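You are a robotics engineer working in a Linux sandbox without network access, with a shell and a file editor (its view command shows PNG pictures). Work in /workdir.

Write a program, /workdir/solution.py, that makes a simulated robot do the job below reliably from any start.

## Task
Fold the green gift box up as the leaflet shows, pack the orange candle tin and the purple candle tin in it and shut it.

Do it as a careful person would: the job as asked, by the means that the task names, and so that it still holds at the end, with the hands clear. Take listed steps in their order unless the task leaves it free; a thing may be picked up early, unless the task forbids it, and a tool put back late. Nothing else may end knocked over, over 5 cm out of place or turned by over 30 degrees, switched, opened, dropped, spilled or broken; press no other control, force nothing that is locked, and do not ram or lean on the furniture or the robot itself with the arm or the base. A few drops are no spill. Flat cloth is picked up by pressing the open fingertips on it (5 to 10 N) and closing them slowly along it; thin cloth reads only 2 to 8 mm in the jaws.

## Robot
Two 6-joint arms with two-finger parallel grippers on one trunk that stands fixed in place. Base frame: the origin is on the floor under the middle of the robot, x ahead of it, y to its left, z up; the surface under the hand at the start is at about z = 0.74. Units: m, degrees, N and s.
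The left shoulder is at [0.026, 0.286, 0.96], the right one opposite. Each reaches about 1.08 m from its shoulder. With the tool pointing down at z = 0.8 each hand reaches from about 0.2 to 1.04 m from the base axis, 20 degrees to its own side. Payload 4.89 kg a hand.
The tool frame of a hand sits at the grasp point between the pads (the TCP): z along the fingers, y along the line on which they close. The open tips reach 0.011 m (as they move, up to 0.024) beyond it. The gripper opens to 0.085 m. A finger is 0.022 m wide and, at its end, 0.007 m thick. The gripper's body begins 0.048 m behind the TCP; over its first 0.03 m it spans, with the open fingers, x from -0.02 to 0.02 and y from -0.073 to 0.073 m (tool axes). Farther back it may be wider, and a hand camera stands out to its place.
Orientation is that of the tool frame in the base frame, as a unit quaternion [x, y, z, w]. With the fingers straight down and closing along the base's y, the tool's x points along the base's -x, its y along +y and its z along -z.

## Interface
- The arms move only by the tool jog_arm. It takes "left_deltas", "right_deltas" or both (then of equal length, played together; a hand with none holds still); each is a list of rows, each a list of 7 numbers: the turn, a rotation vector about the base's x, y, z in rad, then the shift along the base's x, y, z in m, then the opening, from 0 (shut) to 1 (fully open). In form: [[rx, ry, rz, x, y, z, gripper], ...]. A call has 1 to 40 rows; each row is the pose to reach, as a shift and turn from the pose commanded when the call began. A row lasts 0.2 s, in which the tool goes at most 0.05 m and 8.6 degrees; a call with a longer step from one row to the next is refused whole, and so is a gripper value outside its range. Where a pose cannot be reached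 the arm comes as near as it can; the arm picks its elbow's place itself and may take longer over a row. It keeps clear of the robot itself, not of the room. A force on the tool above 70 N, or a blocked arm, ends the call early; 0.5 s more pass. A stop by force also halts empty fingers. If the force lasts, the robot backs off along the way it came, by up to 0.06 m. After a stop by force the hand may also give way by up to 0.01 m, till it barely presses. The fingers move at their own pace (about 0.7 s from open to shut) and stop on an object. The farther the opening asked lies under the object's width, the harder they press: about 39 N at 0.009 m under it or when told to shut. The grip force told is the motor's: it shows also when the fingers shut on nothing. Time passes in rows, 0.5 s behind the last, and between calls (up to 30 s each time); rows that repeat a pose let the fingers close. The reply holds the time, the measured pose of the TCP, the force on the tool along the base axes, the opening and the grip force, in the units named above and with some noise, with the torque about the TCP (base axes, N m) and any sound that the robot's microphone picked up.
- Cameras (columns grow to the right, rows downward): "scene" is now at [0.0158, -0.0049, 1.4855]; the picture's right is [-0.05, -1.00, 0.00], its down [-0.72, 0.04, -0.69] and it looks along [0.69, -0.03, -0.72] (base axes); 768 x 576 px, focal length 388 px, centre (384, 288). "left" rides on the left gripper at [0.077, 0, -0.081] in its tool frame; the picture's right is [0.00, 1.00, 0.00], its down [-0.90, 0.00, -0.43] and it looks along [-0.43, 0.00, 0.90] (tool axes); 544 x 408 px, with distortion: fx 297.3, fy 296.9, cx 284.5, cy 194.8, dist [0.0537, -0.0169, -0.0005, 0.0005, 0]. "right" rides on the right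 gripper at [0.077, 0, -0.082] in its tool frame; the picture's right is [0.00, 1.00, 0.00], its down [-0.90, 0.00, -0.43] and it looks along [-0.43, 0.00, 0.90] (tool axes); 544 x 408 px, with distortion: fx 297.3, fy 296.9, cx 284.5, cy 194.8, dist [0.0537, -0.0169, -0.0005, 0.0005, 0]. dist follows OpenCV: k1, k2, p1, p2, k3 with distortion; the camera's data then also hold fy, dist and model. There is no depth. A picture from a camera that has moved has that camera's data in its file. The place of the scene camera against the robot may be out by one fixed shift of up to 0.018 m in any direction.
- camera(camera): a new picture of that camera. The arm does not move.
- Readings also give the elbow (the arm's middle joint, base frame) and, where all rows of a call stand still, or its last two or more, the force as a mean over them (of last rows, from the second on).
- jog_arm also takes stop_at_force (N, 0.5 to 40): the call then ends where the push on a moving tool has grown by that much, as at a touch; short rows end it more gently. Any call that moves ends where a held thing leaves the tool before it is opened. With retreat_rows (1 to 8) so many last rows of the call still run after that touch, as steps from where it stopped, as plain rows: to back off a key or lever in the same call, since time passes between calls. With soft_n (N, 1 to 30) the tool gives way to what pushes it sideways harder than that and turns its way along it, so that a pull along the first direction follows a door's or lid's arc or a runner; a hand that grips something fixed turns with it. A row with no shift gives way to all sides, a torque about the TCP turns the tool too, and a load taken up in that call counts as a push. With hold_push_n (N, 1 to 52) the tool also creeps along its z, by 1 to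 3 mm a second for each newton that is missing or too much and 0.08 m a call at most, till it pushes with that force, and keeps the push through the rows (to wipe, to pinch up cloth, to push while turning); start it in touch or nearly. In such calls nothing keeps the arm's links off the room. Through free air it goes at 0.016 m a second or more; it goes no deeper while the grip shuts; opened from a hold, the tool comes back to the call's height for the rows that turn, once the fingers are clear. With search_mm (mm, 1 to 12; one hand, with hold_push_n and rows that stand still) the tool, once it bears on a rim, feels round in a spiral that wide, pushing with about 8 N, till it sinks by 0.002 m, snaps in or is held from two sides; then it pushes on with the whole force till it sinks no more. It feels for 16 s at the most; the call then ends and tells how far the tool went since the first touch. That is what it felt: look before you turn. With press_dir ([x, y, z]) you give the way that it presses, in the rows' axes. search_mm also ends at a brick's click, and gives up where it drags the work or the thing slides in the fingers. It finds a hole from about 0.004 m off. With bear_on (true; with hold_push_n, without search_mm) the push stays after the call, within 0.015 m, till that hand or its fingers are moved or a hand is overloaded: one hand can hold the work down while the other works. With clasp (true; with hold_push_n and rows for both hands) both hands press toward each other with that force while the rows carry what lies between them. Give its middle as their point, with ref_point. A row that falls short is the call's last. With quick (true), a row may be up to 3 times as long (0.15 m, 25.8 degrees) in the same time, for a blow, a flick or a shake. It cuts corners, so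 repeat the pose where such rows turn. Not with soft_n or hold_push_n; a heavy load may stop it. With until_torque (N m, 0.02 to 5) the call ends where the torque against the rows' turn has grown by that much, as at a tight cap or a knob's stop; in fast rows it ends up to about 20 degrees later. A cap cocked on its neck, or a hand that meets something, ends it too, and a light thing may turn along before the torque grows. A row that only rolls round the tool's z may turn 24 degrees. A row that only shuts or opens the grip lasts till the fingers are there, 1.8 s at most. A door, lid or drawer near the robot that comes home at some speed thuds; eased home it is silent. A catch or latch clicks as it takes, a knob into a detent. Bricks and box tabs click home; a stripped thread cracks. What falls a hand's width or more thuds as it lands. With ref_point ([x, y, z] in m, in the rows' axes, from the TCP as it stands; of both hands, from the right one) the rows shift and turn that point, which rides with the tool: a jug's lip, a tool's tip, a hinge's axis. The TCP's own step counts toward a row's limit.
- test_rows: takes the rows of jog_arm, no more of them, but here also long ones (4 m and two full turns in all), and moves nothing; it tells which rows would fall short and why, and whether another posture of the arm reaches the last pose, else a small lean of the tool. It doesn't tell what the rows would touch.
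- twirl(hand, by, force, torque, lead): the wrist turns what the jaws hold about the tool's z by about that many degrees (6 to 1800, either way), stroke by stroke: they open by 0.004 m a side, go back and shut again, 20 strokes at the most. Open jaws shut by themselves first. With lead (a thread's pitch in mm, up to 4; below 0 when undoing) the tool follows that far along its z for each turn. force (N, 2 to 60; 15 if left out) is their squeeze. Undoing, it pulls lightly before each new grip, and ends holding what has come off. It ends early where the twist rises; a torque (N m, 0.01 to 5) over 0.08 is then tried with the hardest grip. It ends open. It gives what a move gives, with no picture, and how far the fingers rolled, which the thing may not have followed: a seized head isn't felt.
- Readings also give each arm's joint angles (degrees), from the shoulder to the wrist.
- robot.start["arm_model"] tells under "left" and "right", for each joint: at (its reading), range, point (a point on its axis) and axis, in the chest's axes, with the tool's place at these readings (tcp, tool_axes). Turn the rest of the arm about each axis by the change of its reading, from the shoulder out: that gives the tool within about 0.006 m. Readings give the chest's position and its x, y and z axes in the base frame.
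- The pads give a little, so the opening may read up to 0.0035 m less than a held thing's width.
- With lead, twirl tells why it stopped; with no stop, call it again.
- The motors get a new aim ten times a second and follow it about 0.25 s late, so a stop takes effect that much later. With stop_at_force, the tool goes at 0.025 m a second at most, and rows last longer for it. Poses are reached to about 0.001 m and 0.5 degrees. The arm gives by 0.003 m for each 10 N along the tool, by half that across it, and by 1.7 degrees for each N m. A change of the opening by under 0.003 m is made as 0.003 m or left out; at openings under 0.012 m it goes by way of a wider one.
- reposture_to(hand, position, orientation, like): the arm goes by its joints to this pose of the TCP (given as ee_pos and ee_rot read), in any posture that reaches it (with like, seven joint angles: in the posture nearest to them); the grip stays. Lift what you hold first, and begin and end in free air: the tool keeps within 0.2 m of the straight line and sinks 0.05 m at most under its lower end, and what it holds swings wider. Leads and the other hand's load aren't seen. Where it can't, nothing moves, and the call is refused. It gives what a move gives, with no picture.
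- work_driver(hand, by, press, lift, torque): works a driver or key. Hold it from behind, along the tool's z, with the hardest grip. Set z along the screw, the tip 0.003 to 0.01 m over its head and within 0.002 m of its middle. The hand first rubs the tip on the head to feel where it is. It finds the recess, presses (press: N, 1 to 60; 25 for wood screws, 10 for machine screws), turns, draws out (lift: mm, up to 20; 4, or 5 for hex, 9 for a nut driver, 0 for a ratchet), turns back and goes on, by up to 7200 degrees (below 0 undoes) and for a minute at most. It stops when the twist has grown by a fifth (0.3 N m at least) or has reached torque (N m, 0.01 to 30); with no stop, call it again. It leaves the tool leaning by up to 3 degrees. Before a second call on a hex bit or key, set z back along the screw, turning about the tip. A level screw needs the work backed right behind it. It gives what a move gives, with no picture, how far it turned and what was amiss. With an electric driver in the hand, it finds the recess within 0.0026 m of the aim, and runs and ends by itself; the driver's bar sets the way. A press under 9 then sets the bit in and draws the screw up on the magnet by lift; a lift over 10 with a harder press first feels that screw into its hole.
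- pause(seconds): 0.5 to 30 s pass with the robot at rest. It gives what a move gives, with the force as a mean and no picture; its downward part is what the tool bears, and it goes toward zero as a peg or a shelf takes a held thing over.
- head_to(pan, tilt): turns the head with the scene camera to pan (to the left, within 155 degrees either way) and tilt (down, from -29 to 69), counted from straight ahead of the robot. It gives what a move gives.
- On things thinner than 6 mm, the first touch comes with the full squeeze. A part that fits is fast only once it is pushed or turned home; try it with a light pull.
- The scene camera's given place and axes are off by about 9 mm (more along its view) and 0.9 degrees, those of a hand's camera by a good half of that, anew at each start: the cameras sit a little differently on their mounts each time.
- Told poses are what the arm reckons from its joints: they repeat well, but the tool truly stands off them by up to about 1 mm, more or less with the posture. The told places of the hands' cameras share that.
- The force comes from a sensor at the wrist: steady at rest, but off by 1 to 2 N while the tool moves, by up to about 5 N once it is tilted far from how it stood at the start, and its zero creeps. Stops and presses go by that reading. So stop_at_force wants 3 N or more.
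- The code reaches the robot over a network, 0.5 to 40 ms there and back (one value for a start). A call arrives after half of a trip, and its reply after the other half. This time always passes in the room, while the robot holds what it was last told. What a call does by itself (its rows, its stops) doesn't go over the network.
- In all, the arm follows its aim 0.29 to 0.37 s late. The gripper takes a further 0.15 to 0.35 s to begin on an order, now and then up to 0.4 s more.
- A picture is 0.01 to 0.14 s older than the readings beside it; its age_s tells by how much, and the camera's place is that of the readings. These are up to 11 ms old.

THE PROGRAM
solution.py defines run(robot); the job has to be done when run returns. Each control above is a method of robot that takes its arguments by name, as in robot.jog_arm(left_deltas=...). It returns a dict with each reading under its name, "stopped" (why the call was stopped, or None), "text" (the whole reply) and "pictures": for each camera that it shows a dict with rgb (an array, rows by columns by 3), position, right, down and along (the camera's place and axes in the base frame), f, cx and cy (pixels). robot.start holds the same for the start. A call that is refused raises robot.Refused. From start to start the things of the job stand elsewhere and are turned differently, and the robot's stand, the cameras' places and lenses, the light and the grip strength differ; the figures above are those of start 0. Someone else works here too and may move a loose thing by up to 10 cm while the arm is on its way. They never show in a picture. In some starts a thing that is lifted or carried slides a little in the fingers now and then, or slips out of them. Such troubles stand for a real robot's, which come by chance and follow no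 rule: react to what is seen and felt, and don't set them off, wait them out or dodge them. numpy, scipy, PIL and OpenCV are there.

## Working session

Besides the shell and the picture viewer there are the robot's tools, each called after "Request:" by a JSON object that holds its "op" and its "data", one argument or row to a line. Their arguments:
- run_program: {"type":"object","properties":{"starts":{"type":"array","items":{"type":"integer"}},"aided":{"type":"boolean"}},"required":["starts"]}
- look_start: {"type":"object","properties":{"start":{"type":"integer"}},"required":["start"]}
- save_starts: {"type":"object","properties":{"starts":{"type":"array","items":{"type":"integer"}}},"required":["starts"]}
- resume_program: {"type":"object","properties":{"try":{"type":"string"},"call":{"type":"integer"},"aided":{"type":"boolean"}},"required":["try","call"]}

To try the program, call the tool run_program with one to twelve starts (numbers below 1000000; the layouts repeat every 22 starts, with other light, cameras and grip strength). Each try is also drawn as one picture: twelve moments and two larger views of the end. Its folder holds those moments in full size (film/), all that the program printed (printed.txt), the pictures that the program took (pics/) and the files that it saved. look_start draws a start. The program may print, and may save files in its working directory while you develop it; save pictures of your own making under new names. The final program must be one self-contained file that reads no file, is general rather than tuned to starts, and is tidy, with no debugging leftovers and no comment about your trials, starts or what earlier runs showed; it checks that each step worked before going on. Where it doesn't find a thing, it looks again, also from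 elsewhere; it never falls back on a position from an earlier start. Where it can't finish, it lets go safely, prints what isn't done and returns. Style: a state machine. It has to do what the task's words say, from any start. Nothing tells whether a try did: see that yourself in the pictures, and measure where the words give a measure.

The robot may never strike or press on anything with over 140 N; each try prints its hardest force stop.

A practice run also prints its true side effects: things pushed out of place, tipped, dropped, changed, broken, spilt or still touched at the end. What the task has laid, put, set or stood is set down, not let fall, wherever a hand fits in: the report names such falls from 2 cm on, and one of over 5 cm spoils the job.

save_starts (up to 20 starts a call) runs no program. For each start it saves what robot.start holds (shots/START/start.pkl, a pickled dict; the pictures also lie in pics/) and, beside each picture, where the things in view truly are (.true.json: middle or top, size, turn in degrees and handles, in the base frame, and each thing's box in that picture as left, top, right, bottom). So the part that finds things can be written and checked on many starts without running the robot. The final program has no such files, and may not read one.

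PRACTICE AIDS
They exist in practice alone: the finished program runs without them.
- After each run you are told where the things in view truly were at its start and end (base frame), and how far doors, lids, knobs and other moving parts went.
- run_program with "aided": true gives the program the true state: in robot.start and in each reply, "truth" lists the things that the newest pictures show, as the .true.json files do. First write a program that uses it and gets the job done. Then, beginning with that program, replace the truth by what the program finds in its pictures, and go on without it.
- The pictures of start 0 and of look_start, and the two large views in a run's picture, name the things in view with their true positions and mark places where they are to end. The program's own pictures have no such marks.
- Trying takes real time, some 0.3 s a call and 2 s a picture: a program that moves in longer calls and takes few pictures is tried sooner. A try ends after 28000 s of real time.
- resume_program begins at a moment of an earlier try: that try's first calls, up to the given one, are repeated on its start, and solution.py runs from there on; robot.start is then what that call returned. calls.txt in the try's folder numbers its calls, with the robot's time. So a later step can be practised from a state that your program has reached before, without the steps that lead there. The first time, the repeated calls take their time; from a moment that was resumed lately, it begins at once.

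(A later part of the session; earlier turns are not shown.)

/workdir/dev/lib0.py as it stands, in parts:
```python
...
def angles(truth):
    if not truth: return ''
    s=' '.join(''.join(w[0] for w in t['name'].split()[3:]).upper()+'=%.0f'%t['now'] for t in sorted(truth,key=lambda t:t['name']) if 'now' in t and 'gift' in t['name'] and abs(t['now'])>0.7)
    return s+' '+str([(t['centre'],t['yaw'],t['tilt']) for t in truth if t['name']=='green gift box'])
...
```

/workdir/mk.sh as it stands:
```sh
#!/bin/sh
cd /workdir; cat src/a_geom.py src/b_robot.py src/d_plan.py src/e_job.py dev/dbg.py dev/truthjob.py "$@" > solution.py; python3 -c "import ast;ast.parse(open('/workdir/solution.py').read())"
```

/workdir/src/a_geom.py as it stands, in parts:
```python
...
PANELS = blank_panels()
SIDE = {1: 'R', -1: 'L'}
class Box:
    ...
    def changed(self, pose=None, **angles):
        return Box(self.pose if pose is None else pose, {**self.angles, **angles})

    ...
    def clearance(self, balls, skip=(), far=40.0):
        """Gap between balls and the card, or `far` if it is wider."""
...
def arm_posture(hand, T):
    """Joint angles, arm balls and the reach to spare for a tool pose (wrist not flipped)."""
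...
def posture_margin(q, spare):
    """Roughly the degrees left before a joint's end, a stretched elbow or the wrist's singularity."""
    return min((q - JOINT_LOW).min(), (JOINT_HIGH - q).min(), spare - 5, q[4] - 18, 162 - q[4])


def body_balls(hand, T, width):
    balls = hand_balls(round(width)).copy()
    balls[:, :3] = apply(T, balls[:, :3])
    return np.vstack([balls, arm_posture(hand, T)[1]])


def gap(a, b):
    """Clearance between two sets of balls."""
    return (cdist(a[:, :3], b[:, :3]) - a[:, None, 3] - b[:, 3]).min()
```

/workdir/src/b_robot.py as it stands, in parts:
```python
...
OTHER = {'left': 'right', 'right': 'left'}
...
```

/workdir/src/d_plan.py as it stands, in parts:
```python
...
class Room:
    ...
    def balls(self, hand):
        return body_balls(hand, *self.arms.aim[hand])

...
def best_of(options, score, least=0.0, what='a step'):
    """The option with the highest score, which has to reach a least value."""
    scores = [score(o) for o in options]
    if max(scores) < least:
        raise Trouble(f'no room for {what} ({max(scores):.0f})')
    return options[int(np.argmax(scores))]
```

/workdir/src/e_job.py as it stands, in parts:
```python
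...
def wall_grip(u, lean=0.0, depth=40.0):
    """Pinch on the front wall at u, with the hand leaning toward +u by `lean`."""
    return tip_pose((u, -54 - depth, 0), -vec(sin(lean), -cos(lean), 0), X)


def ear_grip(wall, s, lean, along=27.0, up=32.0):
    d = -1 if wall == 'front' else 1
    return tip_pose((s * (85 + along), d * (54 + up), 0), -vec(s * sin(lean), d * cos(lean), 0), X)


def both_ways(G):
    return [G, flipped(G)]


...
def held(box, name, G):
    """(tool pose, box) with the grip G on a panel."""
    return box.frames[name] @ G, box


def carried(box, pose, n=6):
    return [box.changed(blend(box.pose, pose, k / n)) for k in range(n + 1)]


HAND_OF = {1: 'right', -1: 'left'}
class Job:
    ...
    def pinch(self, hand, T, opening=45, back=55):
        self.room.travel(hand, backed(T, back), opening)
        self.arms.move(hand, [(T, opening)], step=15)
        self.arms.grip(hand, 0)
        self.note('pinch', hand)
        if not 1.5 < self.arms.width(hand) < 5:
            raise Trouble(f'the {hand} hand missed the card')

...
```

```bash
cd /workdir && cat src/b_robot.py src/d_plan.py
```

```text
# ------------------------------------------------------------------ the robot

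HANDS = ('left', 'right')
OTHER = {'left': 'right', 'right': 'left'}


class Trouble(Exception):
    """A step did not come out as it should."""


def tool_path(start, waypoints, step=40, turn_step=8):
    """Rows (pose, opening) from a start row through waypoints, in steps no longer than given."""
    rows, (T0, w0) = [], start
    for T1, w1 in waypoints:
        n = max(np.linalg.norm(T1[:3, 3] - T0[:3, 3]) / step, np.degrees(np.linalg.norm(rotvec(T0, T1))) / turn_step)
        n = max(1, int(np.ceil(n - 1e-6)))
        rows += [(blend(T0, T1, k / n), w0 + (w1 - w0) * k / n) for k in range(1, n + 1)]
        T0, w0 = T1, w1
    return rows


class Arms:
    """Moves the hands through absolute poses and keeps the latest readings."""

    def __init__(self, robot):
        self.robot, self.reply = robot, robot.start
        self.aim = {h: (self.pose(h), min(OPEN, self.width(h))) for h in HANDS}

    def pose(self, hand):
        T = shift(1000 * np.array(self.reply[hand + '_ee_pos']))
        T[:3, :3] = Rotation.from_quat(self.reply[hand + '_ee_rot']).as_matrix()
        return T

    def width(self, hand):
        return 1000 * self.reply[hand + '_grip_width']

    def force(self, hand):
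        return np.array(self.reply.get(hand + '_mean force') or self.reply[hand + '_wrist_force'], float)

    def sync(self, hand):
        self.aim[hand] = (self.pose(hand), self.aim[hand][1])

    def play(self, rows, **options):
        """Plays rows for one or both hands; returns why the robot stopped early, or None."""
        total = max(len(r) for r in rows.values())
        rows = {h: r + r[-1:] * (total - len(r)) for h, r in rows.items()}
        done = 0
        while done < total:
            n = min(40, total - done)
            for h, r in rows.items():
                turned = [np.linalg.norm(rotvec(self.aim[h][0], T)) > 2.8 for T, _ in r[done:done + n]]
                n = turned.index(True) if any(turned) else n
            deltas = {h + '_deltas': [[*rotvec(self.aim[h][0], T).tolist(),
                                       *((T[:3, 3] - self.aim[h][0][:3, 3]) / 1000).tolist(),
                                       float(np.clip(w / OPEN, 0, 1))] for T, w in r[done:done + n]]
                      for h, r in rows.items()}
            self.reply = self.robot.jog_arm(**deltas, **options)
            done += n
            for h, r in rows.items():
                self.aim[h] = r[done - 1]
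                short = (np.linalg.norm(self.pose(h)[:3, 3] - r[done - 1][0][:3, 3]) > 15
                         or np.linalg.norm(rotvec(self.pose(h), r[done - 1][0])) > 0.12)
                if short or self.reply['stopped'] or 'hold_push_n' in options:
                    self.sync(h)
                if short and not options:
                    raise Trouble(f'the {h} hand did not get where it was sent')
            if self.reply['stopped']:
                return self.reply['stopped']
        return None

    def move(self, hand, waypoints, step=40, turn_step=8, **options):
        return self.play({hand: tool_path(self.aim[hand], waypoints, step, turn_step)}, **options)

    def grip(self, hand, width):
        return self.play({hand: [(self.aim[hand][0], width)]})

    def picture(self, camera):
        reply = self.robot.camera(camera=camera)
        self.reply = {**self.reply, **reply}
        return reply['pictures'][camera]


# ------------------------------------------------------------------ keeping clear

def tip_pose(p, z, x, width=0.0):
    """Tool pose whose fingertips, at that opening, are centred on p."""
    z = unit(z)
    return frame(np.array(p, float) - z * reach(width), z, x)


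def flipped(T):
    """The same grasp with the hand's camera on the other side."""
    return T @ turn(Z, 180)


def backed(T, by):
    return T @ shift((0, 0, -by))


def raised(T, by):
    return shift((0, 0, by)) @ T


def swing(hand, A, B, t):
    """A pose between two others that lets the last wrist joint go the way it can."""
    z = unit((1 - t) * A[:3, 2] + t * B[:3, 2] - Z * t * (1 - t) * max(0, -A[:3, 2] @ B[:3, 2]) * 4)
    T = frame((1 - t) * A[:3, 3] + t * B[:3, 3], z, X if abs(z[0]) < 0.9 else Y)
    roll = (1 - t) * arm_posture(hand, A)[0][5] + t * arm_posture(hand, B)[0][5] - arm_posture(hand, T)[0][5]
    return T @ turn(Z, roll if hand == 'right' else -roll)


class Room:
    """What the hands have to keep clear of, and ways through it."""

    def __init__(self, arms):
        self.arms = arms
        self.table = 740.0
        self.edge = None
        self.box = None
        self.things = np.zeros((0, 4))

    def balls(self, hand):
        return body_balls(hand, *self.arms.aim[hand])

    def clearance(self, hand, T, width, box=None, skip=(), other=None, tips=True):
        """Least margin of a pose to the arm's limits, the table, the box, the other arm and things."""
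        q, _, spare = arm_posture(hand, T)
        balls = body_balls(hand, T, width)
        if not tips:
            balls = balls[balls[:, 3] > 6.6]
        over = balls[:, 2] - self.table
        if self.edge is not None:
            outside = np.maximum(0, -apply(inv(self.edge), balls[:, :3])[:, 0])
            over = np.where(outside > 0, np.hypot(outside, np.maximum(over, 0)), over)
        margins = [posture_margin(q, spare), (over - balls[:, 3]).min()]
        near = balls[balls[:, 2] - balls[:, 3] < self.table + 330]
        if box is not None and len(near):
            margins.append(box.clearance(near, skip))
        if other is not None:
            margins.append(gap(balls, other) - 8)
        if len(self.things) and len(near):
            margins.append(gap(near, self.things))
        return min(margins)

    def score(self, hand, poses, width=3, skip=(), other=None):
        """Least margin along (tool pose, box) pairs of a move in which the fingertips may touch."""
        joints = np.array([arm_posture(hand, T)[0] for T, _ in poses])
        if np.abs(np.diff(joints, axis=0)).max(initial=0) > 150:
            return -100.0
        return min(self.clearance(hand, T, width, box, skip, other, tips=False) for T, box in poses)

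    def free_rows(self, hand, stops, width):
        rows, (A, _) = [], self.arms.aim[hand]
        for B in stops:
            n = int(np.ceil(max(np.linalg.norm(B[:3, 3] - A[:3, 3]) / 45,
                                np.degrees(np.arccos(np.clip(A[:3, 2] @ B[:3, 2], -1, 1))) / 8,
                                abs(arm_posture(hand, A)[0][5] - arm_posture(hand, B)[0][5]) / 8, 1)))
            rows += tool_path((A, width), [(swing(hand, A, B, k / n), width) for k in range(1, n + 1)], 48, 8.4)
            A = B
        return rows

    def route(self, hand, goal, width):
        """Rows that take a hand through free air to a pose: the first way that is clear, else the best."""
        start, other = self.arms.aim[hand][0], self.balls(OTHER[hand])
        side = 1 if hand == 'left' else -1
        ends = [self.clearance(hand, T, width, self.box, other=other) for T in (start, goal)]
        ways = [[goal]]
        for top in (self.table + 140, self.table + 220, self.table + 300):
            a, b = (raised(T, max(0, top - T[2, 3])) for T in (start, goal))
            ways += [[b, goal], [a, goal], [a, b, goal]]
            for out in (280, 420):
                via = swing(hand, a, b, 0.5)
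                via = frame((560, side * out, via[2, 3]), -Z, via[:3, 0])
                ways += [[via, goal], [a, via, b, goal]]
        best = None
        for way in ways:
            rows = self.free_rows(hand, way, width)
            worst = 1e9
            for T, _ in rows[:-1]:
                allowed = min(12, *(e - 1 + 0.15 * np.linalg.norm(T[:3, 3] - E[:3, 3]) for e, E in zip(ends, (start, goal))))
                worst = min(worst, self.clearance(hand, T, width, self.box, other=other) - allowed)
                if best and worst < best[0]:
                    break
            if best is None or worst > best[0]:
                best = (worst, rows)
            if worst >= 0:
                break
        if best[0] < -8:
            raise Trouble(f'no clear way for the {hand} hand')
        return best[1]

    def travel(self, hand, goal, width):
        if self.arms.play({hand: self.route(hand, goal, width)}):
            raise Trouble(f'the {hand} hand was stopped on its way')
        if np.linalg.norm(self.arms.pose(hand)[:3, 3] - goal[:3, 3]) > 1.5:
            self.arms.sync(hand)
            self.arms.move(hand, [(goal, width)])

    def rest_pose(self, hand):
        return frame((520, 380 if hand == 'left' else -380, self.table + 280), -Z, -X)


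def best_of(options, score, least=0.0, what='a step'):
    """The option with the highest score, which has to reach a least value."""
    scores = [score(o) for o in options]
    if max(scores) < least:
        raise Trouble(f'no room for {what} ({max(scores):.0f})')
    return options[int(np.argmax(scores))]
```

```bash
cd /workdir && cat src/e_job.py dev/dbg.py dev/truthjob.py dev/fake.py dev/e14.py
```

```text
# ------------------------------------------------------------------ grips on the card

def wall_grip(u, lean=0.0, depth=40.0):
    """Pinch on the front wall at u, with the hand leaning toward +u by `lean`."""
    return tip_pose((u, -54 - depth, 0), -vec(sin(lean), -cos(lean), 0), X)


def ear_grip(wall, s, lean, along=27.0, up=32.0):
    d = -1 if wall == 'front' else 1
    return tip_pose((s * (85 + along), d * (54 + up), 0), -vec(s * sin(lean), d * cos(lean), 0), X)


def both_ways(G):
    return [G, flipped(G)]


def rest_angle(folded):
    """Where a crease springs back to."""
    return 0.555 * folded - 4


def steps(a, b, by=7.0):
    return np.linspace(a, b, int(np.ceil(abs(b - a) / by)) + 1)[1:]


def held(box, name, G):
    """(tool pose, box) with the grip G on a panel."""
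    return box.frames[name] @ G, box


def carried(box, pose, n=6):
    return [box.changed(blend(box.pose, pose, k / n)) for k in range(n + 1)]


HAND_OF = {1: 'right', -1: 'left'}


class Job:
    def __init__(self, robot):
        self.arms = Arms(robot)
        self.room = Room(self.arms)
        self.holder = None

    @property
    def box(self):
        return self.room.box

    def place(self, inside, y, yaw):
        """Pose of the box with its middle so far inside the table's edge."""
        edge = self.room.edge
        return shift((*apply(edge, (inside, y, 0))[:2], self.room.table + HALF)) @ turn(Z, azimuth(edge[:3, 0]) + yaw)

    def retire(self, hand):
        self.room.travel(hand, self.room.rest_pose(hand), OPEN)

    def pinch(self, hand, T, opening=45, back=55):
        self.room.travel(hand, backed(T, back), opening)
        self.arms.move(hand, [(T, opening)], step=15)
        self.arms.grip(hand, 0)
        self.note('pinch', hand)
        if not 1.5 < self.arms.width(hand) < 5:
            raise Trouble(f'the {hand} hand missed the card')

    def unpinch(self, hand, opening=35, back=55):
        self.arms.grip(hand, opening)
        self.arms.move(hand, [(backed(self.arms.aim[hand][0], back), opening)], step=20)
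        self.arms.sync(hand)

    def guide(self, hand, name, G, boxes, lift=0.0, **kw):
        """Takes a pinched panel through its places in a run of box states."""
        self.arms.move(hand, [(raised(b.frames[name] @ G, lift), 0) for b in boxes], **kw)
        self.room.box = boxes[-1]

    def raise_front(self):
        """One hand holds the base down while the other lifts the front wall by its edge, then pinches it."""
        arms, room, box = self.arms, self.room, self.box
        B, options = box.pose, []
        for hand in HANDS:
            for u in (-30, 30):
                for G in both_ways(wall_grip(u, 0, 42)):
                    P = B @ tip_pose((u, -131, -HALF), -Z, G[:3, 0])
                    way = [P, raised(P, 60)] + [held(box.changed(front=a), 'front', G)[0] for a in (40, 72)]
                    margin = min(posture_margin(*arm_posture(hand, T)[::2]) for T in way)
                    if margin < 5:
                        continue
                    other = np.vstack([body_balls(hand, T, 0) for T in (P, raised(shift(40 * B[:3, 1]) @ P, 60))])
                    for az in range(0, 181, 45):
                        d = vec(cos(az), sin(az), 0)
                        for H in both_ways(B @ tip_pose((u, 20, HALF + 5), -Z * cos(30) - d * sin(30), d, 42)):
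                            score = min(margin, 20, room.clearance(OTHER[hand], H, 42, other=other, tips=False))
                            options.append((score + 3 * (hand == 'right'), hand, P, G, H))
        _, hand, P, G, H = best_of(options, lambda o: o[0], 4, 'lifting the front wall')
        holder = OTHER[hand]
        room.travel(holder, raised(H, 15), 42)
        arms.play({holder: [(raised(H, 1), 42)] * 8}, hold_push_n=30, bear_on=True, press_dir=[0, 0, -1])
        room.travel(hand, raised(P, 20), 0)
        arms.move(hand, [(raised(P, -0.3), 0)], step=10)
        arms.play({hand: [arms.aim[hand]] * 8}, hold_push_n=9, press_dir=B[:3, 1].tolist(), bear_on=True)

        def edge(a):
            return B[:3, :3] @ vec(0, -66.5 * cos(a), 66.5 * sin(a))
        for a0, a1 in ((0, 7), (7, 15), (15, 27), (27, 42), (42, 60)):
            rows = [(shift(edge(a) - edge(a0)) @ arms.aim[hand][0], 0) for a in np.linspace(a0, a1, 5)[1:]]
            arms.play({hand: rows}, hold_push_n=9, press_dir=(-unit(edge((a0 + a1) / 2))).tolist(), bear_on=True)
        self.note('lifted', hand)
        T = arms.aim[hand][0]
        arms.move(hand, [(shift(B[:3, :3] @ d) @ T, w) for d, w in (((0, -10, 20), 0), ((0, -45, 30), 60))])
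        arms.sync(hand)
        self.look()
        self.pinch(hand, held(self.box.changed(front=40), 'front', G)[0], 60, 45)
        arms.move(holder, [(raised(arms.aim[holder][0], 30), 42)])
        arms.sync(holder)
        room.box = self.box.changed(front=40)
        self.retire(holder)
        self.holder = (hand, G)

    def carry(self, pose, front):
        hand, G = self.holder
        box = self.box.changed(front=front)
        self.guide(hand, 'front', G, [self.box, box, box.changed(pose)], lift=1, step=18, turn_step=6)
        self.note('carried', hand)

    def fold_front(self):
        hand, G = self.holder
        box = self.box.changed(front=72)

        def score(pose):
            states = carried(box, pose) + [box.changed(pose, front=a) for a in (100, 120, 140)]
            return self.room.score(hand, [(held(b, 'front', G)[0], None) for b in states])
        options = [self.place(90, y, yaw) for yaw in (-90, -105, -75, -120, -60, -135, -45) for y in (0, -50, 50)]
        self.carry(best_of(options, lambda p: min(score(p), 15), 3, 'folding the front wall'), 72)
        box = self.box
        self.guide(hand, 'front', G, [box.changed(front=a) for a in (*steps(72, 142), 142, *steps(142, 72))], lift=1)
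        self.note('front', hand)

    def fold_back(self):
        room, s = self.room, -1
        hand = HAND_OF[s]
        self.carry(self.place(80, 70 * s, 0), 72)
        self.unpinch(self.holder[0])
        self.retire(self.holder[0])
        self.holder = None
        self.look()
        box, name = self.box, 'backear' + SIDE[s]
        G = best_of(both_ways(ear_grip('back', s, 45, 21, 30)), lambda G: min(
            posture_margin(*arm_posture(hand, held(box.changed(back=a), name, G)[0])[::2]) for a in (25, 60, 100, 140)))
        self.pinch(hand, held(box.changed(back=25), name, G)[0], 70, 70)
        box = box.changed(shift(30 * room.edge[:3, 0]) @ box.pose)
        self.guide(hand, name, G, [self.box.changed(back=42), box.changed(back=45)], lift=1, step=8)
        self.guide(hand, name, G, [box.changed(back=a) for a in (*steps(45, 142), 142)], lift=1)
        self.note('back', hand)
        self.guide(hand, name, G, [box.changed(back=a) for a in steps(142, 70)], lift=1)
        self.unpinch(hand, 40, 60)
        self.retire(hand)
        self.look()

    def take_hold(self, s, pose=None):
        """The hand opposite to side s takes the front wall, and brings the box to a pose."""
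        hand, box = HAND_OF[-s], self.box
        way = carried(box, box.pose if pose is None else pose)
        G = best_of(both_ways(wall_grip(-s * 42, -s * 32, 38)),
                    lambda G: self.room.score(hand, [held(b, 'front', G) for b in way], skip=('front',)) + s * G[0, 0] * -5)
        self.pinch(hand, held(box, 'front', G)[0])
        self.holder = (hand, G)
        self.carry(way[-1].pose, 78)
        self.guide(hand, 'front', G, [self.box], lift=-1)
        self.look()

    def fold_ear(self, wall, s):
        hand, name, box = HAND_OF[s], wall + 'ear' + SIDE[s], self.box
        lean, most = (42, 136) if wall == 'back' else (15, 145)
        other = self.room.balls(OTHER[hand])
        G = best_of(both_ways(ear_grip(wall, s, lean)), lambda G: self.room.score(
            hand, [held(box.changed(**{name: e}), name, G) for e in (0, 45, 90, 120, most)], skip=(name,), other=other), -3)
        self.pinch(hand, held(box, name, G)[0])
        angles = (*steps(box.angles[name], most), most, *steps(most, rest_angle(most)))
        self.guide(hand, name, G, [box.changed(**{name: e}) for e in angles])
        self.unpinch(hand)
        self.look()

# ---- development helpers
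import pickle
np.set_printoptions(precision=1, suppress=True, linewidth=200)
TN={'front wall':'front','back wall':'back','lid':'lid','tuck flap':'tuck'}
for _s,_n in(('R','right'),('L','left')):
    for _a,_b in(('front ear','frontear'),('back ear','backear'),('lid wing','wing'),('outer wall','outer'),('wall top','top'),('inner wall','inner')): TN[_n+' '+_a]=_b+_s
def true_box(truth,old=None):
    ang=dict(old.angles) if old else {}; P=[];Q=[]; pose=old.pose if old else None; seen=[]
    for t in truth or []:
        n=t['name'][15:]
        if t['name']=='green gift box':
            pose=shift((*(1000*np.array(t['centre'][:2])),740+HALF))@turn(Z,t['yaw']); P+=[(0,0)]*2;Q+=[t['centre'][:2]]*2; tilt=(t['tilt'],t['centre'][2])
        if n in TN and t['name'].startswith('green'):
            ang[TN[n]]=t['now']; seen.append((TN[n],t))
    b=Box(pose,ang); F=Box(np.eye(4),ang).frames
    for n,t in seen:
        if n in('front','back','outerL','outerR'): P.append(PANELS[n].hinge[:2]); Q.append(t['pivot'][:2])
    if len(P)>=5:
        P=np.array(P,float);Q=1000*np.array(Q);p=P-P.mean(0);q=Q-Q.mean(0)
        y=azimuth(((p*q).sum(),(p[:,0]*q[:,1]-p[:,1]*q[:,0]).sum())); y0=azimuth(pose[:3,0]); y=y0+np.clip(wrap(y-y0),-.5,.5)
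        R=turn(Z,y); b.pose=shift((*(Q.mean(0)-R[:2,:2]@P.mean(0)),740+HALF))@R
    b.seen=[n for n,_ in seen]
    return b
def tstr(truth):
    s=' '.join('%s=%.0f'%(TN[t['name'][15:]],t['now']) for t in sorted(truth or [],key=lambda t:t['name']) if t['name'][15:] in TN and t['name'].startswith('green') and abs(t['now'])>0.9)
    return s+' '+' '.join('@%d,%d,%d y%d t%d'%(*np.round(1000*np.array(t['centre'])),t['yaw'],t['tilt']) for t in truth or [] if t['name']=='green gift box')
def rep(A,tag,hands='',B=None):
    s=tag
    for h in HANDS:
        if h[0] in hands:
            T=A.pose(h); f=A.force(h); p=T[:3,3]+T[:3,2]*reach(A.width(h))
            if B is not None: p=apply(inv(B),p); f=f@B[:3,:3]
            s+=' %s%s F%s w%.0f'%(h[0],np.round(p).astype(int),np.round(f).astype(int),A.width(h))
    print(s,'|',tstr(A.reply.get('truth')),(A.reply.get('stopped') or '')[:60])
def tip(p,z,x,w=0):
    z=unit(z); return frame(np.array(p,float)-z*reach(w),z,x)
class TJob(Job):
    def __init__(s,robot,xe=545):
        super().__init__(robot); s.room.box=true_box(robot.start['truth']); s.room.edge=shift((xe,0,740))
        for h in HANDS:
            if s.arms.width(h)<5: s.arms.aim[h]=(s.arms.aim[h][0],0)
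    def look(s):
        s.arms.picture('scene'); s.room.box=true_box(s.arms.reply['truth'],s.room.box); rep(s.arms,'look')
    def note(s,tag,*hands): rep(s.arms,tag,''.join(h[0] for h in hands),s.box.pose)
"""kinematic stand-in for the robot: catches coding and planning errors offline"""
import sys,pickle,json,time,numpy as np,importlib.util
from scipy.spatial.transform import Rotation
spec=importlib.util.spec_from_file_location('sol','/workdir/solution.py'); S=importlib.util.module_from_spec(spec); spec.loader.exec_module(S)
class Fake:
    Refused=Exception
    def __init__(s,i):
        s.start=pickle.load(open(f'/workdir/shots/{i}/start.pkl','rb')); s.start['truth']=json.load(open(f'/workdir/shots/{i}/pics/000_scene.true.json'))['things']; s.r=dict(s.start); s.r['truth']=[]; s.n=0; s.rows=0
    def jog_arm(s,**k):
        s.n+=1; s.r=dict(s.r)
        for h in('left','right'):
            if h+'_deltas' in k:
                D=np.array(k[h+'_deltas']); s.rows+=len(D); D0=np.vstack([np.zeros(7),D])
                assert len(D)<=40 and np.linalg.norm(np.diff(D0[:,3:6],axis=0),axis=1).max()<=0.05,'step'
                Q=Rotation.from_rotvec(D0[:,:3]); assert np.degrees((Q[1:]*Q[:-1].inv()).magnitude()).max()<=8.6,'turn'
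                d=D[-1]; s.r[h+'_ee_pos']=list(s.r[h+'_ee_pos']+d[3:6]); s.r[h+'_ee_rot']=list((Rotation.from_rotvec(d[:3])*Rotation.from_quat(s.r[h+'_ee_rot'])).as_quat()); s.r[h+'_grip_width']=max(0.003,d[6]*0.085)
        return s.r
    def camera(s,camera): return s.r
    def pause(s,seconds): return s.r
    def head_to(s,**k): return s.r
if __name__=='__main__':
    S.rep=lambda *a,**k:None
    for i in sys.argv[1:]:
        t=time.time(); f=Fake(int(i))
        try: S.run(f); print(i,'ok',f.n,f.rows,round(time.time()-t,1))
        except S.Trouble as e:
            import traceback; print(i,'TROUBLE',e,[x.name for x in traceback.extract_tb(e.__traceback__)][2:])
def run(robot):
    J=TJob(robot)
    J.raise_front(); J.look(); J.fold_front(); J.fold_back()
    J.take_hold(-1,J.place(120,0,-90))
    J.fold_ear('back',-1); J.fold_ear('front',-1); J.retire('left')
    J.unpinch('right'); J.retire('right'); J.look()
    J.take_hold(1)
    J.fold_ear('back',1); J.fold_ear('front',1); J.retire('right'); J.look()
```

View /workdir/start0/pics/000_scene.png

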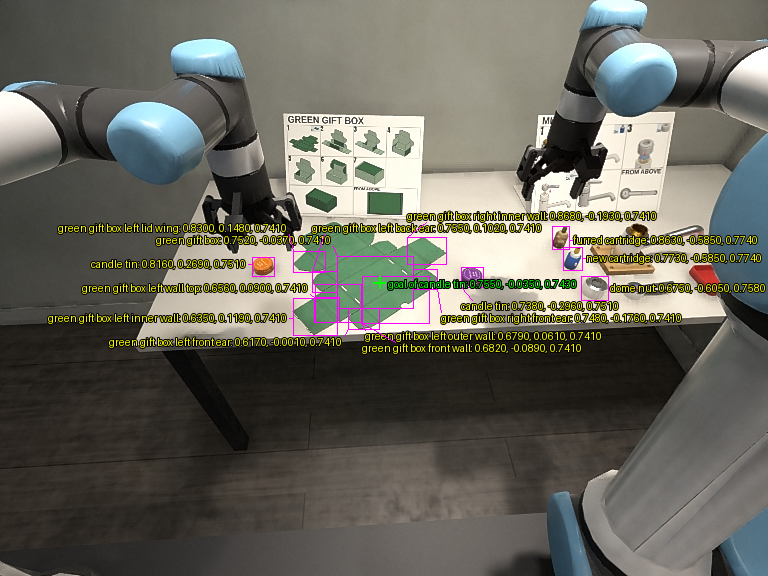

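```bash
cd /workdir && ls pics | head -80; cat shots/10/pics/000_scene.true.json | python3 -c "
import json,sys
d=json.load(sys.stdin)
for t in d['things']: print(t)
" | cut -c1-330
```

```text
m1.png
m2.png
z.png
{'name': 'green gift box', 'centre': [0.75, -0.037, 0.741], 'size': [0.176, 0.108, 0.003], 'yaw': -88.0, 'tilt': 0, 'foot_top_z': [0.74, 0.743], 'box': [306, 253, 376, 293]}
{'name': 'candle tin', 'centre': [0.921, 0.158, 0.751], 'size': [0.055, 0.055, 0.022], 'yaw': 178.0, 'tilt': 0, 'foot_top_z': [0.74, 0.762], 'box': [256, 229, 276, 246]}
{'name': 'green gift box inside', 'top': [0.754, -0.037, 0.743], 'size': [0.132, 0.081], 'yaw': -88.0}
{'name': 'candle tin', 'centre': [0.765, -0.329, 0.751], 'size': [0.055, 0.055, 0.022], 'yaw': -92.0, 'tilt': 0, 'foot_top_z': [0.74, 0.762], 'box': [433, 242, 454, 261]}
{'name': 'green gift box left inner wall', 'centre': [0.744, 0.158, 0.741], 'handles': [[0.743, 0.183, 0.741]], 'moves': 'turns', 'axis': [1.0, 0.03, 0.0], 'pivot': [0.745, 0.125, 0.741], 'now': 0.0, 'shut_open': [90.0, 0.0], 'box': [253, 268, 280, 300]}
{'name': 'green gift box left front ear', 'centre': [0.661, 0.069, 0.741], 'handles': [[0.664, 0.087, 0.741]], 'moves': 'turns', 'axis': [1.0, 0.03, 0.0], 'pivot': [0.659, 0.045, 0.741], 'now': -0.0, 'shut_open': [90.0, 0.0], 'box': [291, 293, 313, 313]}
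{'name': 'green gift box left wall top', 'centre': [0.745, 0.121, 0.741], 'moves': 'turns', 'axis': [1.0, 0.03, 0.0], 'pivot': [0.745, 0.118, 0.741], 'now': 0.0, 'shut_open': [90.0, 0.0], 'box': [278, 268, 282, 296]}
{'name': 'green gift box left outer wall', 'centre': [0.746, 0.085, 0.741], 'moves': 'turns', 'axis': [1.0, 0.03, 0.0], 'pivot': [0.747, 0.051, 0.741], 'now': -0.0, 'shut_open': [90.0, 0.0], 'box': [280, 263, 309, 297]}
{'name': 'dome nut', 'centre': [0.675, -0.655, 0.758], 'size': [0.056, 0.056, 0.035], 'yaw': -90.0, 'tilt': 0, 'foot_top_z': [0.74, 0.775], 'box': [555, 246, 580, 268]}
{'name': 'green gift box left back ear', 'centre': [0.833, 0.074, 0.741], 'handles': [[0.828, 0.092, 0.741]], 'moves': 'turns', 'axis': [1.0, 0.03, 0.0], 'pivot': [0.836, 0.05, 0.741], 'now': 0.0, 'shut_open': [90.0, 0.0], 'box': [287, 247, 307, 265]}
{'name': 'green gift box front wall', 'centre': [0.663, -0.04, 0.741], 'moves': 'turns', 'axis': [-0.03, 1.0, 0.0], 'pivot': [0.696, -0.039, 0.741], 'now': 0.0, 'shut_open': [90.0, 0.0], 'box': [310, 281, 381, 312]}
{'name': 'green gift box back wall', 'centre': [0.838, -0.035, 0.741], 'moves': 'turns', 'axis': [0.03, -1.0, 0.0], 'pivot': [0.804, -0.036, 0.741], 'now': -0.0, 'shut_open': [90.0, 0.0], 'box': [305, 238, 367, 263]}
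{'name': 'green gift box left lid wing', 'centre': [0.92, 0.07, 0.741], 'handles': [[0.929, 0.095, 0.741]], 'moves': 'turns', 'axis': [1.0, 0.03, 0.0], 'pivot': [0.919, 0.045, 0.741], 'now': 0.0, 'shut_open': [90.0, 0.0], 'box': [286, 226, 307, 247]}
{'name': 'new cartridge', 'centre': [0.773, -0.635, 0.774], 'size': [0.035, 0.038, 0.068], 'yaw': -90.0, 'tilt': 0, 'foot_top_z': [0.74, 0.808], 'box': [536, 219, 553, 242]}
```

```bash
cd /workdir && cat >> dev/dbg.py <<'EOF'
def why(room,hand,T,width,box=None,skip=(),other=None,tips=False):
    q,_,spare=arm_posture(hand,T); balls=body_balls(hand,T,width)
    if not tips: balls=balls[balls[:,3]>6.6]
    s='post %.0f q=%s table %.0f'%(posture_margin(q,spare),np.round(q).astype(int),(balls[:,2]-room.table-balls[:,3]).min())
    if box is not None:
        d={n:box.clearance(balls,[m for m in PANELS if m!=n]) for n in PANELS if n not in skip}
        s+=' '+' '.join('%s %.0f'%(n,v) for n,v in d.items() if v<12)
    if other is not None: s+=' other %.0f'%gap(balls,other)
    return s
EOF
cat > /tmp/t.py <<'EOF'
def fold_ear(self, wall, s):
        hand, name, box = HAND_OF[s], wall + 'ear' + SIDE[s], self.box
        lean, most = (42, 136) if wall == 'back' else (15, 145)
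        other = self.room.balls(OTHER[hand])
        print(wall,s,{k:round(v) for k,v in box.angles.items() if v})
        for G in both_ways(ear_grip(wall,s,lean)):
            for e in (0,45,90,120,most):
                T,b=held(box.changed(**{name: e}), name, G); print(e,why(self.room,hand,T,3,b,(name,),other))
        self.room.box=box.changed(**{name:70})
Job.fold_ear=fold_ear
EOF
./mk.sh dev/e14.py /tmp/t.py && python3 dev/fake.py 10
```

```text
back -1 {'front': 78, 'back': 70}
0 post 30 q=[  0  51  76 107  48  90] table 44 wingL 11 other 204
45 post 26 q=[  5  40 101 156  63 149] table 61  other 144
90 post 13 q=[  19   40   99  159   97 -162] table 70  other 76
120 post 46 q=[  27   46   84  137  115 -129] table 65  other 25
136 post 41 q=[  29   51   71  118  121 -109] table 61 lid 5 tuck 4 other 27
0 post 30 q=[  0  51  76 107  48 -90] table 42  other 204
45 post 45 q=[  5  40 101 156  63 -31] table 61  other 144
90 post 65 q=[ 19  40  99 159  97  18] table 70  other 76
120 post 47 q=[ 27  46  84 137 115  51] table 65  other 25
136 post 41 q=[ 29  51  71 118 121  71] table 61 lid 9 other 3
front -1 {'front': 78, 'back': 70, 'backearL': 70}
0 post 48 q=[ 12  31 116 161  78 102] table 62  other 64
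45 post 61 q=[ 13  33 103 140  80  57] table 70  other 62
90 post 71 q=[ 18  37  92 127  89  18] table 74  other 72
120 post 66 q=[ 23  39  89 124  96  -6] table 72  other 42
145 post 60 q=[ 26  39  90 127 102 -28] table 69 front 6 other 14
0 post 48 q=[ 12  31 116 161  78 -78] table 62  other 106
45 post 52 q=[  13   33  103  140   80 -123] table 70  other 95
90 post 13 q=[  18   37   92  127   89 -162] table 74  other 72
120 post 1 q=[ 23  39  89 124  96 174] table 72  other 42
145 post 23 q=[ 26  39  90 127 102 152] table 69 front 6 other 14
back 1 {'front': 78, 'back': 70, 'frontearL': 70, 'backearL': 70}
0 post 30 q=[  0  51  76 107  48 -90] table 42  other 204
45 post 45 q=[  5  40 101 156  63 -31] table 61  other 160
90 post 65 q=[ 19  40  99 159  97  18] table 70  other 96
120 post 47 q=[ 27  46  84 137 115  51] table 65  other 29
136 post 41 q=[ 29  51  71 118 121  71] table 61 lid 9 other 3
0 post 30 q=[  0  51  76 107  48  90] table 44 wingR 11 other 204
45 post 26 q=[  5  40 101 156  63 149] table 61  other 160
90 post 13 q=[  19   40   99  159   97 -162] table 70  other 96
120 post 46 q=[  27   46   84  137  115 -129] table 65  other 55
136 post 41 q=[  29   51   71  118  121 -109] table 61 lid 5 tuck 4 other 36
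front 1 {'front': 78, 'back': 70, 'backearR': 70, 'frontearL': 70, 'backearL': 70}
0 post 48 q=[ 12  31 116 161  78 -78] table 62  other 142
45 post 52 q=[  13   33  103  140   80 -123] table 70  other 128
90 post 13 q=[  18   37   92  127   89 -162] table 74  other 86
120 post 1 q=[ 23  39  89 124  96 174] table 72  other 60
145 post 23 q=[ 26  39  90 127 102 152] table 69 front 6 other 27
0 post 48 q=[ 12  31 116 161  78 102] table 62  other 100
45 post 61 q=[ 13  33 103 140  80  57] table 70  other 99
90 post 71 q=[ 18  37  92 127  89  18] table 74  other 86
120 post 66 q=[ 23  39  89 124  96  -6] table 72  other 60
145 post 60 q=[ 26  39  90 127 102 -28] table 69 front 6 other 46
10 ok 48 405 0.7
```

```bash
cd /workdir && python3 - <<'EOF'
import re
s=open('src/e_job.py').read()
old=s[s.index("        lean, most = (42, 136)"):s.index("        self.pinch(hand, held(box, name, G)[0])\n        angles")]
new='''        other = self.room.balls(OTHER[hand])

        def score(option):
            G, most = option
            way = [held(box.changed(**{name: e}), name, G) for e in (0, 45, 90, 120, most)]
            return min(self.room.score(hand, way, skip=(name,), other=other), 3) + (most - 140) / 5
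        leans = (35, 42, 50) if wall == 'back' else (15, 25)
        G, most = best_of([(G, most) for lean in leans for G in both_ways(ear_grip(wall, s, lean))
                           for most in (145, 138, 131)], score, -3, 'folding an ear')
'''
s=s.replace(old,new)
s=s.replace("wall_grip(-s * 42, -s * 32, 38)","wall_grip(-s * 45, -s * 35, 38)")
open('src/e_job.py','w').write(s)
EOF
./mk.sh dev/e14.py && python3 dev/fake.py 10 0 3
```

```text
10 TROUBLE no room for a step (-3) ['take_hold', 'best_of']
0 TROUBLE no room for a step (-3) ['take_hold', 'best_of']
3 TROUBLE no room for a step (-3) ['take_hold', 'best_of']
```

```bash
cd /workdir && python3 - <<'EOF'
s=open('src/e_job.py').read()
s=s.replace("""skip=('front',)) + s * G[0, 0] * -5)""","""skip=('front',)) + s * G[0, 0] * -5, -10)""")
open('src/e_job.py','w').write(s)
EOF
cat > /tmp/t.py <<'EOF'
_th=Job.take_hold
def th(self,s,pose=None):
    hand, box = HAND_OF[-s], self.box
    way = carried(box, box.pose if pose is None else pose)
    for G in both_ways(wall_grip(-s * 45, -s * 35, 38)):
        for b in way[::3]: print(s,G[0,0].round(1),why(self.room,hand,held(b,'front',G)[0],3,b,('front',)))
    _th(self,s,pose); print('chosen',self.holder[1][0,0])
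Job.take_hold=th
EOF
./mk.sh dev/e14.py /tmp/t.py && python3 dev/fake.py 10
```

```text
-1 0.8 post 1 q=[  6  59  52  76  72 174] table 55 frontearR 2
-1 0.8 post 31 q=[   2   40   94  119   54 -144] table 55 frontearR 2
-1 0.8 post 41 q=[ 10  37 119 180  59 -78] table 55 frontearR 2
-1 -0.8 post 50 q=[ 6 59 52 76 72 -6] table 55 frontearR 2
-1 -0.8 post 36 q=[  2  40  94 119  54  36] table 55 frontearR 2
-1 -0.8 post 41 q=[ 10  37 119 180  59 102] table 55 frontearR 2
chosen -0.8191520442889916
1 0.8 post 40 q=[ 10  36 116 170  58 101] table 58 frontearL -2
1 0.8 post 40 q=[ 10  36 116 170  58 101] table 58 frontearL -2
1 0.8 post 40 q=[ 10  36 116 170  58 101] table 58 frontearL -2
1 -0.8 post 40 q=[ 10  36 116 170  58 -79] table 58 frontearL -2
1 -0.8 post 40 q=[ 10  36 116 170  58 -79] table 58 frontearL -2
1 -0.8 post 40 q=[ 10  36 116 170  58 -79] table 58 frontearL -2
chosen -0.8191520442889916
10 ok 72 645 1.1
```

```bash
cd /workdir && sed -i 's/wall_grip(-s \* 45, -s \* 35, 38)/wall_grip(-s * 40, -s * 30, 36)/' src/e_job.py && ./mk.sh dev/e14.py && python3 dev/fake.py 10 0 3
```

```text
10 ok 72 644 1.1
0 ok 72 657 1.1
3 ok 72 673 1.2
```

Request:
{"op": "run_program", "data": {
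  "starts": [10],
  "aided": true
}}

```text
start 10: the program ran to its end; ended at 193 s after 85 calls; force stops 0; side effects: gift box front is still touched; picture: runs/023_start10/film.png
truly, at the start (base frame, m): green gift box middle [0.75, -0.037, 0.741], turned -88.0 degrees; candle tin middle [0.921, 0.158, 0.751], turned 178.0 degrees; green gift box inside top [0.754, -0.037, 0.743], turned -88.0 degrees; candle tin middle [0.765, -0.329, 0.751], turned -92.0 degrees; green gift box left inner wall middle [0.744, 0.158, 0.741], turned to 0.0 degrees (shut 90.0, open 0.0); green gift box left front ear middle [0.661, 0.069, 0.741], turned to -0.0 degrees (shut 90.0, open 0.0); green gift box left wall top middle [0.745, 0.121, 0.741], turned to 0.0 degrees (shut 90.0, open 0.0); green gift box left outer wall middle [0.746, 0.085, 0.741], turned to -0.0 degrees (shut 90.0, open 0.0); dome nut middle [0.675, -0.655, 0.758], turned -90.0 degrees; green gift box left back ear middle [0.833, 0.074, 0.741], turned to 0.0 degrees (shut 90.0, open 0.0); green gift box front wall middle [0.663, -0.04, 0.741], turned to 0.0 degrees (shut 90.0, open 0.0); green gift box back wall middle [0.838, -0.035, 0.741], turned to -0.0 degrees (shut 90.0, open 0.0); green gift box left lid wing middle [0.92, 0.07, 0.741], turned to 0.0 degrees (shut 90.0, open 0.0); new cartridge middle [0.773, -0.635, 0.774], turned -90.0 degrees
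truly, at the end (base frame, m): green gift box middle [0.666, 0.001, 0.742], turned -90.0 degrees; candle tin middle [0.921, 0.158, 0.751], turned 178.0 degrees; green gift box inside top [0.67, 0.001, 0.743], turned -90.0 degrees; candle tin middle [0.765, -0.329, 0.751], turned -92.0 degrees; green gift box left front ear middle [0.626, 0.095, 0.778], turned to 67.7 degrees (shut 90.0, open 0.0); green gift box front wall middle [0.605, 0.0, 0.774], turned to 77.8 degrees (shut 90.0, open 0.0); green gift box left outer wall middle [0.665, 0.123, 0.742], turned to 0.1 degrees (shut 90.0, open 0.0); green gift box left back ear middle [0.717, 0.096, 0.78], turned to 64.1 degrees (shut 90.0, open 0.0); green gift box left wall top middle [0.665, 0.16, 0.742], turned to -0.0 degrees (shut 90.0, open 0.0); green gift box right front ear middle [0.628, -0.092, 0.778], turned to 71.5 degrees (shut 90.0, open 0.0); green gift box back wall middle [0.737, 0.001, 0.77], turned to 59.3 degrees (shut 90.0, open 0.0); green gift box left inner wall middle [0.665, 0.196, 0.742], turned to -0.0 degrees (shut 90.0, open 0.0); green gift box right back ear middle [0.718, -0.093, 0.78], turned to 67.8 degrees (shut 90.0, open 0.0); green gift box right outer wall middle [0.666, -0.121, 0.742], turned to 0.1 degrees (shut 90.0, open 0.0); green gift box left lid wing middle [0.781, 0.103, 0.844], turned to 0.1 degrees (shut 90.0, open 0.0); green gift box lid middle [0.782, 0.001, 0.844], turned to -0.7 degrees (shut 90.0, open 0.0)
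truly, parts that move: green gift box left inner wall turns from 90 (shut) to 0 (open) degrees: 0 at the start, 0 to 0 on the way, -0 at the end; green gift box left front ear turns from 90 (shut) to 0 (open) degrees: -0 at the start, -1.3 to 72.6 on the way, 67.7 at the end; green gift box left wall top turns from 90 (shut) to 0 (open) degrees: 0 at the start, 0 to 0 on the way, -0 at the end; green gift box left outer wall turns from 90 (shut) to 0 (open) degrees: -0 at the start, -0.7 to 0.3 on the way, 0.1 at the end; green gift box left back ear turns from 90 (shut) to 0 (open) degrees: 0 at the start, -4.5 to 69 on the way, 64.1 at the end; green gift box front wall turns from 90 (shut) to 0 (open) degrees: 0 at the start, 0 to 78 on the way, 77.8 at the end; green gift box back wall turns from 90 (shut) to 0 (open) degrees: -0 at the start, -0 to 139.4 on the way, 59.3 at the end; green gift box left lid wing turns from 90 (shut) to 0 (open) degrees: 0 at the start, 0 to 0.1 on the way, 0.1 at the end
] F[ 1 -7  5] w0 | front=60 @753,-37,741 y-88 t0 
look | front=27 @753,-37,741 y-88 t0 
pinch r[-30 -86  27] F[-1  0 -1] w3 | front=40 @753,-37,741 y-88 t0 
look | front=39 @754,-37,742 y-88 t0 
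carried r[-30 -66  41] F[-1  1  0] w3 | front=70 @637,-50,742 y-90 t1 
front r[-31 -67  41] F[ 0  0 -1] w3 | front=72 frontearL=-1 frontearR=-1 @636,-50,742 y-90 t0 
carried r[-30 -67  41] F[-1  1  0] w3 | front=72 frontearL=-1 frontearR=-1 @626,-70,742 y0 t0 
look | front=69 frontearL=-1 frontearR=-1 @626,-70,742 y0 t0 
pinch l[-103   83   16] F[-1 -2  1] w3 | back=22 front=68 backearL=8 frontearL=-1 @632,-80,749 y-1 t7 
back l[-103   33   27] F[-3  3  7] w3 | back=139 front=68 backearL=-4 frontearL=-1 backearR=-5 @665,-55,752 y2 t6 
look | front=68 frontearL=-1 frontearR=-1 @667,-63,742 y4 t0 
pinch r[ 39 -67  33] F[0 0 1] w3 | back=65 front=67 backearL=-2 frontearL=-1 backearR=-1 frontearR=-1 @667,-62,742 y4 t0 
carried r[ 40 -62  36] F[-1 -1  0] w3 | back=62 front=77 backearL=-2 frontearL=-1 backearR=-1 frontearR=-1 @665,0,742 y-90 t1 
look | back=62 front=78 backearL=-2 frontearL=-1 backearR=-1 frontearR=-1 @665,-1,742 y-90 t0 
pinch l[-112   70   28] F[3 0 2] w3 | back=62 front=78 backearL=-2 frontearL=-1 frontearR=-1 @665,-1,742 y-90 t0 
look | back=62 front=78 backearL=64 frontearL=-1 frontearR=-1 @665,-1,742 y-90 t0 
pinch l[-112  -62   30] F[ 1 -1 -1] w3 | back=61 front=78 backearL=64 frontearL=-1 backearR=-1 frontearR=-1 @665,-1,742 y-90 t0 
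look | back=61 front=78 backearL=64 frontearL=68 backearR=-1 frontearR=-1 @665,-1,742 y-90 t0 
look | backearL=64 frontearL=68 frontearR=-1 @665,0,741 y-90 t0 
pinch l[-39 -61  36] F[1 0 0] w3 | back=60 front=77 backearL=64 frontearL=68 backearR=-1 frontearR=-1 @666,1,742 y-90 t0 
carried l[-39 -61  37] F[1 0 0] w3 | back=60 front=77 backearL=64 frontearL=68 backearR=-1 frontearR=-1 @666,1,742 y-90 t1 
look | back=60 front=78 backearL=64 frontearL=68 backearR=-1 frontearR=-1 @666,1,742 y-90 t0 
pinch r[111  71  28] F[-1 -2  1] w3 | back=60 front=78 backearL=64 frontearL=68 backearR=-1 frontearR=-1 @666,1,742 y-90 t0 
look | back=59 front=78 backearL=64 frontearL=68 backearR=68 frontearR=-1 @666,1,742 y-90 t0 
pinch r[111 -61  31] F[-1 -1  0] w3 | back=59 front=78 backearL=64 frontearL=68 backearR=68 frontearR=-1 @666,1,742 y-90 t0 
look | back=59 front=78 backearL=64 frontearL=68 backearR=68 frontearR=72 @666,1,742 y-90 t0 
look | back=59 front=78 backearL=64 frontearL=68 backearR=68 frontearR=72 @666,1,742 y-90 t0
```

```bash
cd /workdir && ls runs/023_start10/film runs/023_start10/pics | head -40; tail -3 runs/023_start10/calls.txt | cut -c1-200; python3 -c "
from PIL import Image
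import glob
f=sorted(glob.glob('runs/023_start10/film/*'))
print([ (x,Image.open(x).size) for x in f][-3:]); print(Image.open('runs/023_start10/film.png').size)"
```

```text
runs/023_start10/film:
00_0s.png
01_18s.png
02_30s.png
03_52s.png
04_71s.png
05_94s.png
06_107s.png
07_123s.png
08_139s.png
09_158s.png
10_188s.png
11_193s.png

runs/023_start10/pics:
000_left.json
000_left.png
000_right.json
000_right.png
000_scene.json
000_scene.png
016_scene.json
016_scene.png
024_scene.json
024_scene.png
035_scene.json
035_scene.png
051_scene.json
051_scene.png
058_scene.json
058_scene.png
067_scene.json
067_scene.png
076_scene.json
076_scene.png
082_scene.json
082_scene.png
089_scene.json
089_scene.png
097_scene.json
83 190.7 s camera
84 193.0 s jog_arm
85 193.0 s camera
[('runs/023_start10/film/09_158s.png', (640, 400)), ('runs/023_start10/film/10_188s.png', (640, 400)), ('runs/023_start10/film/11_193s.png', (640, 400))]
(1280, 1000)
```

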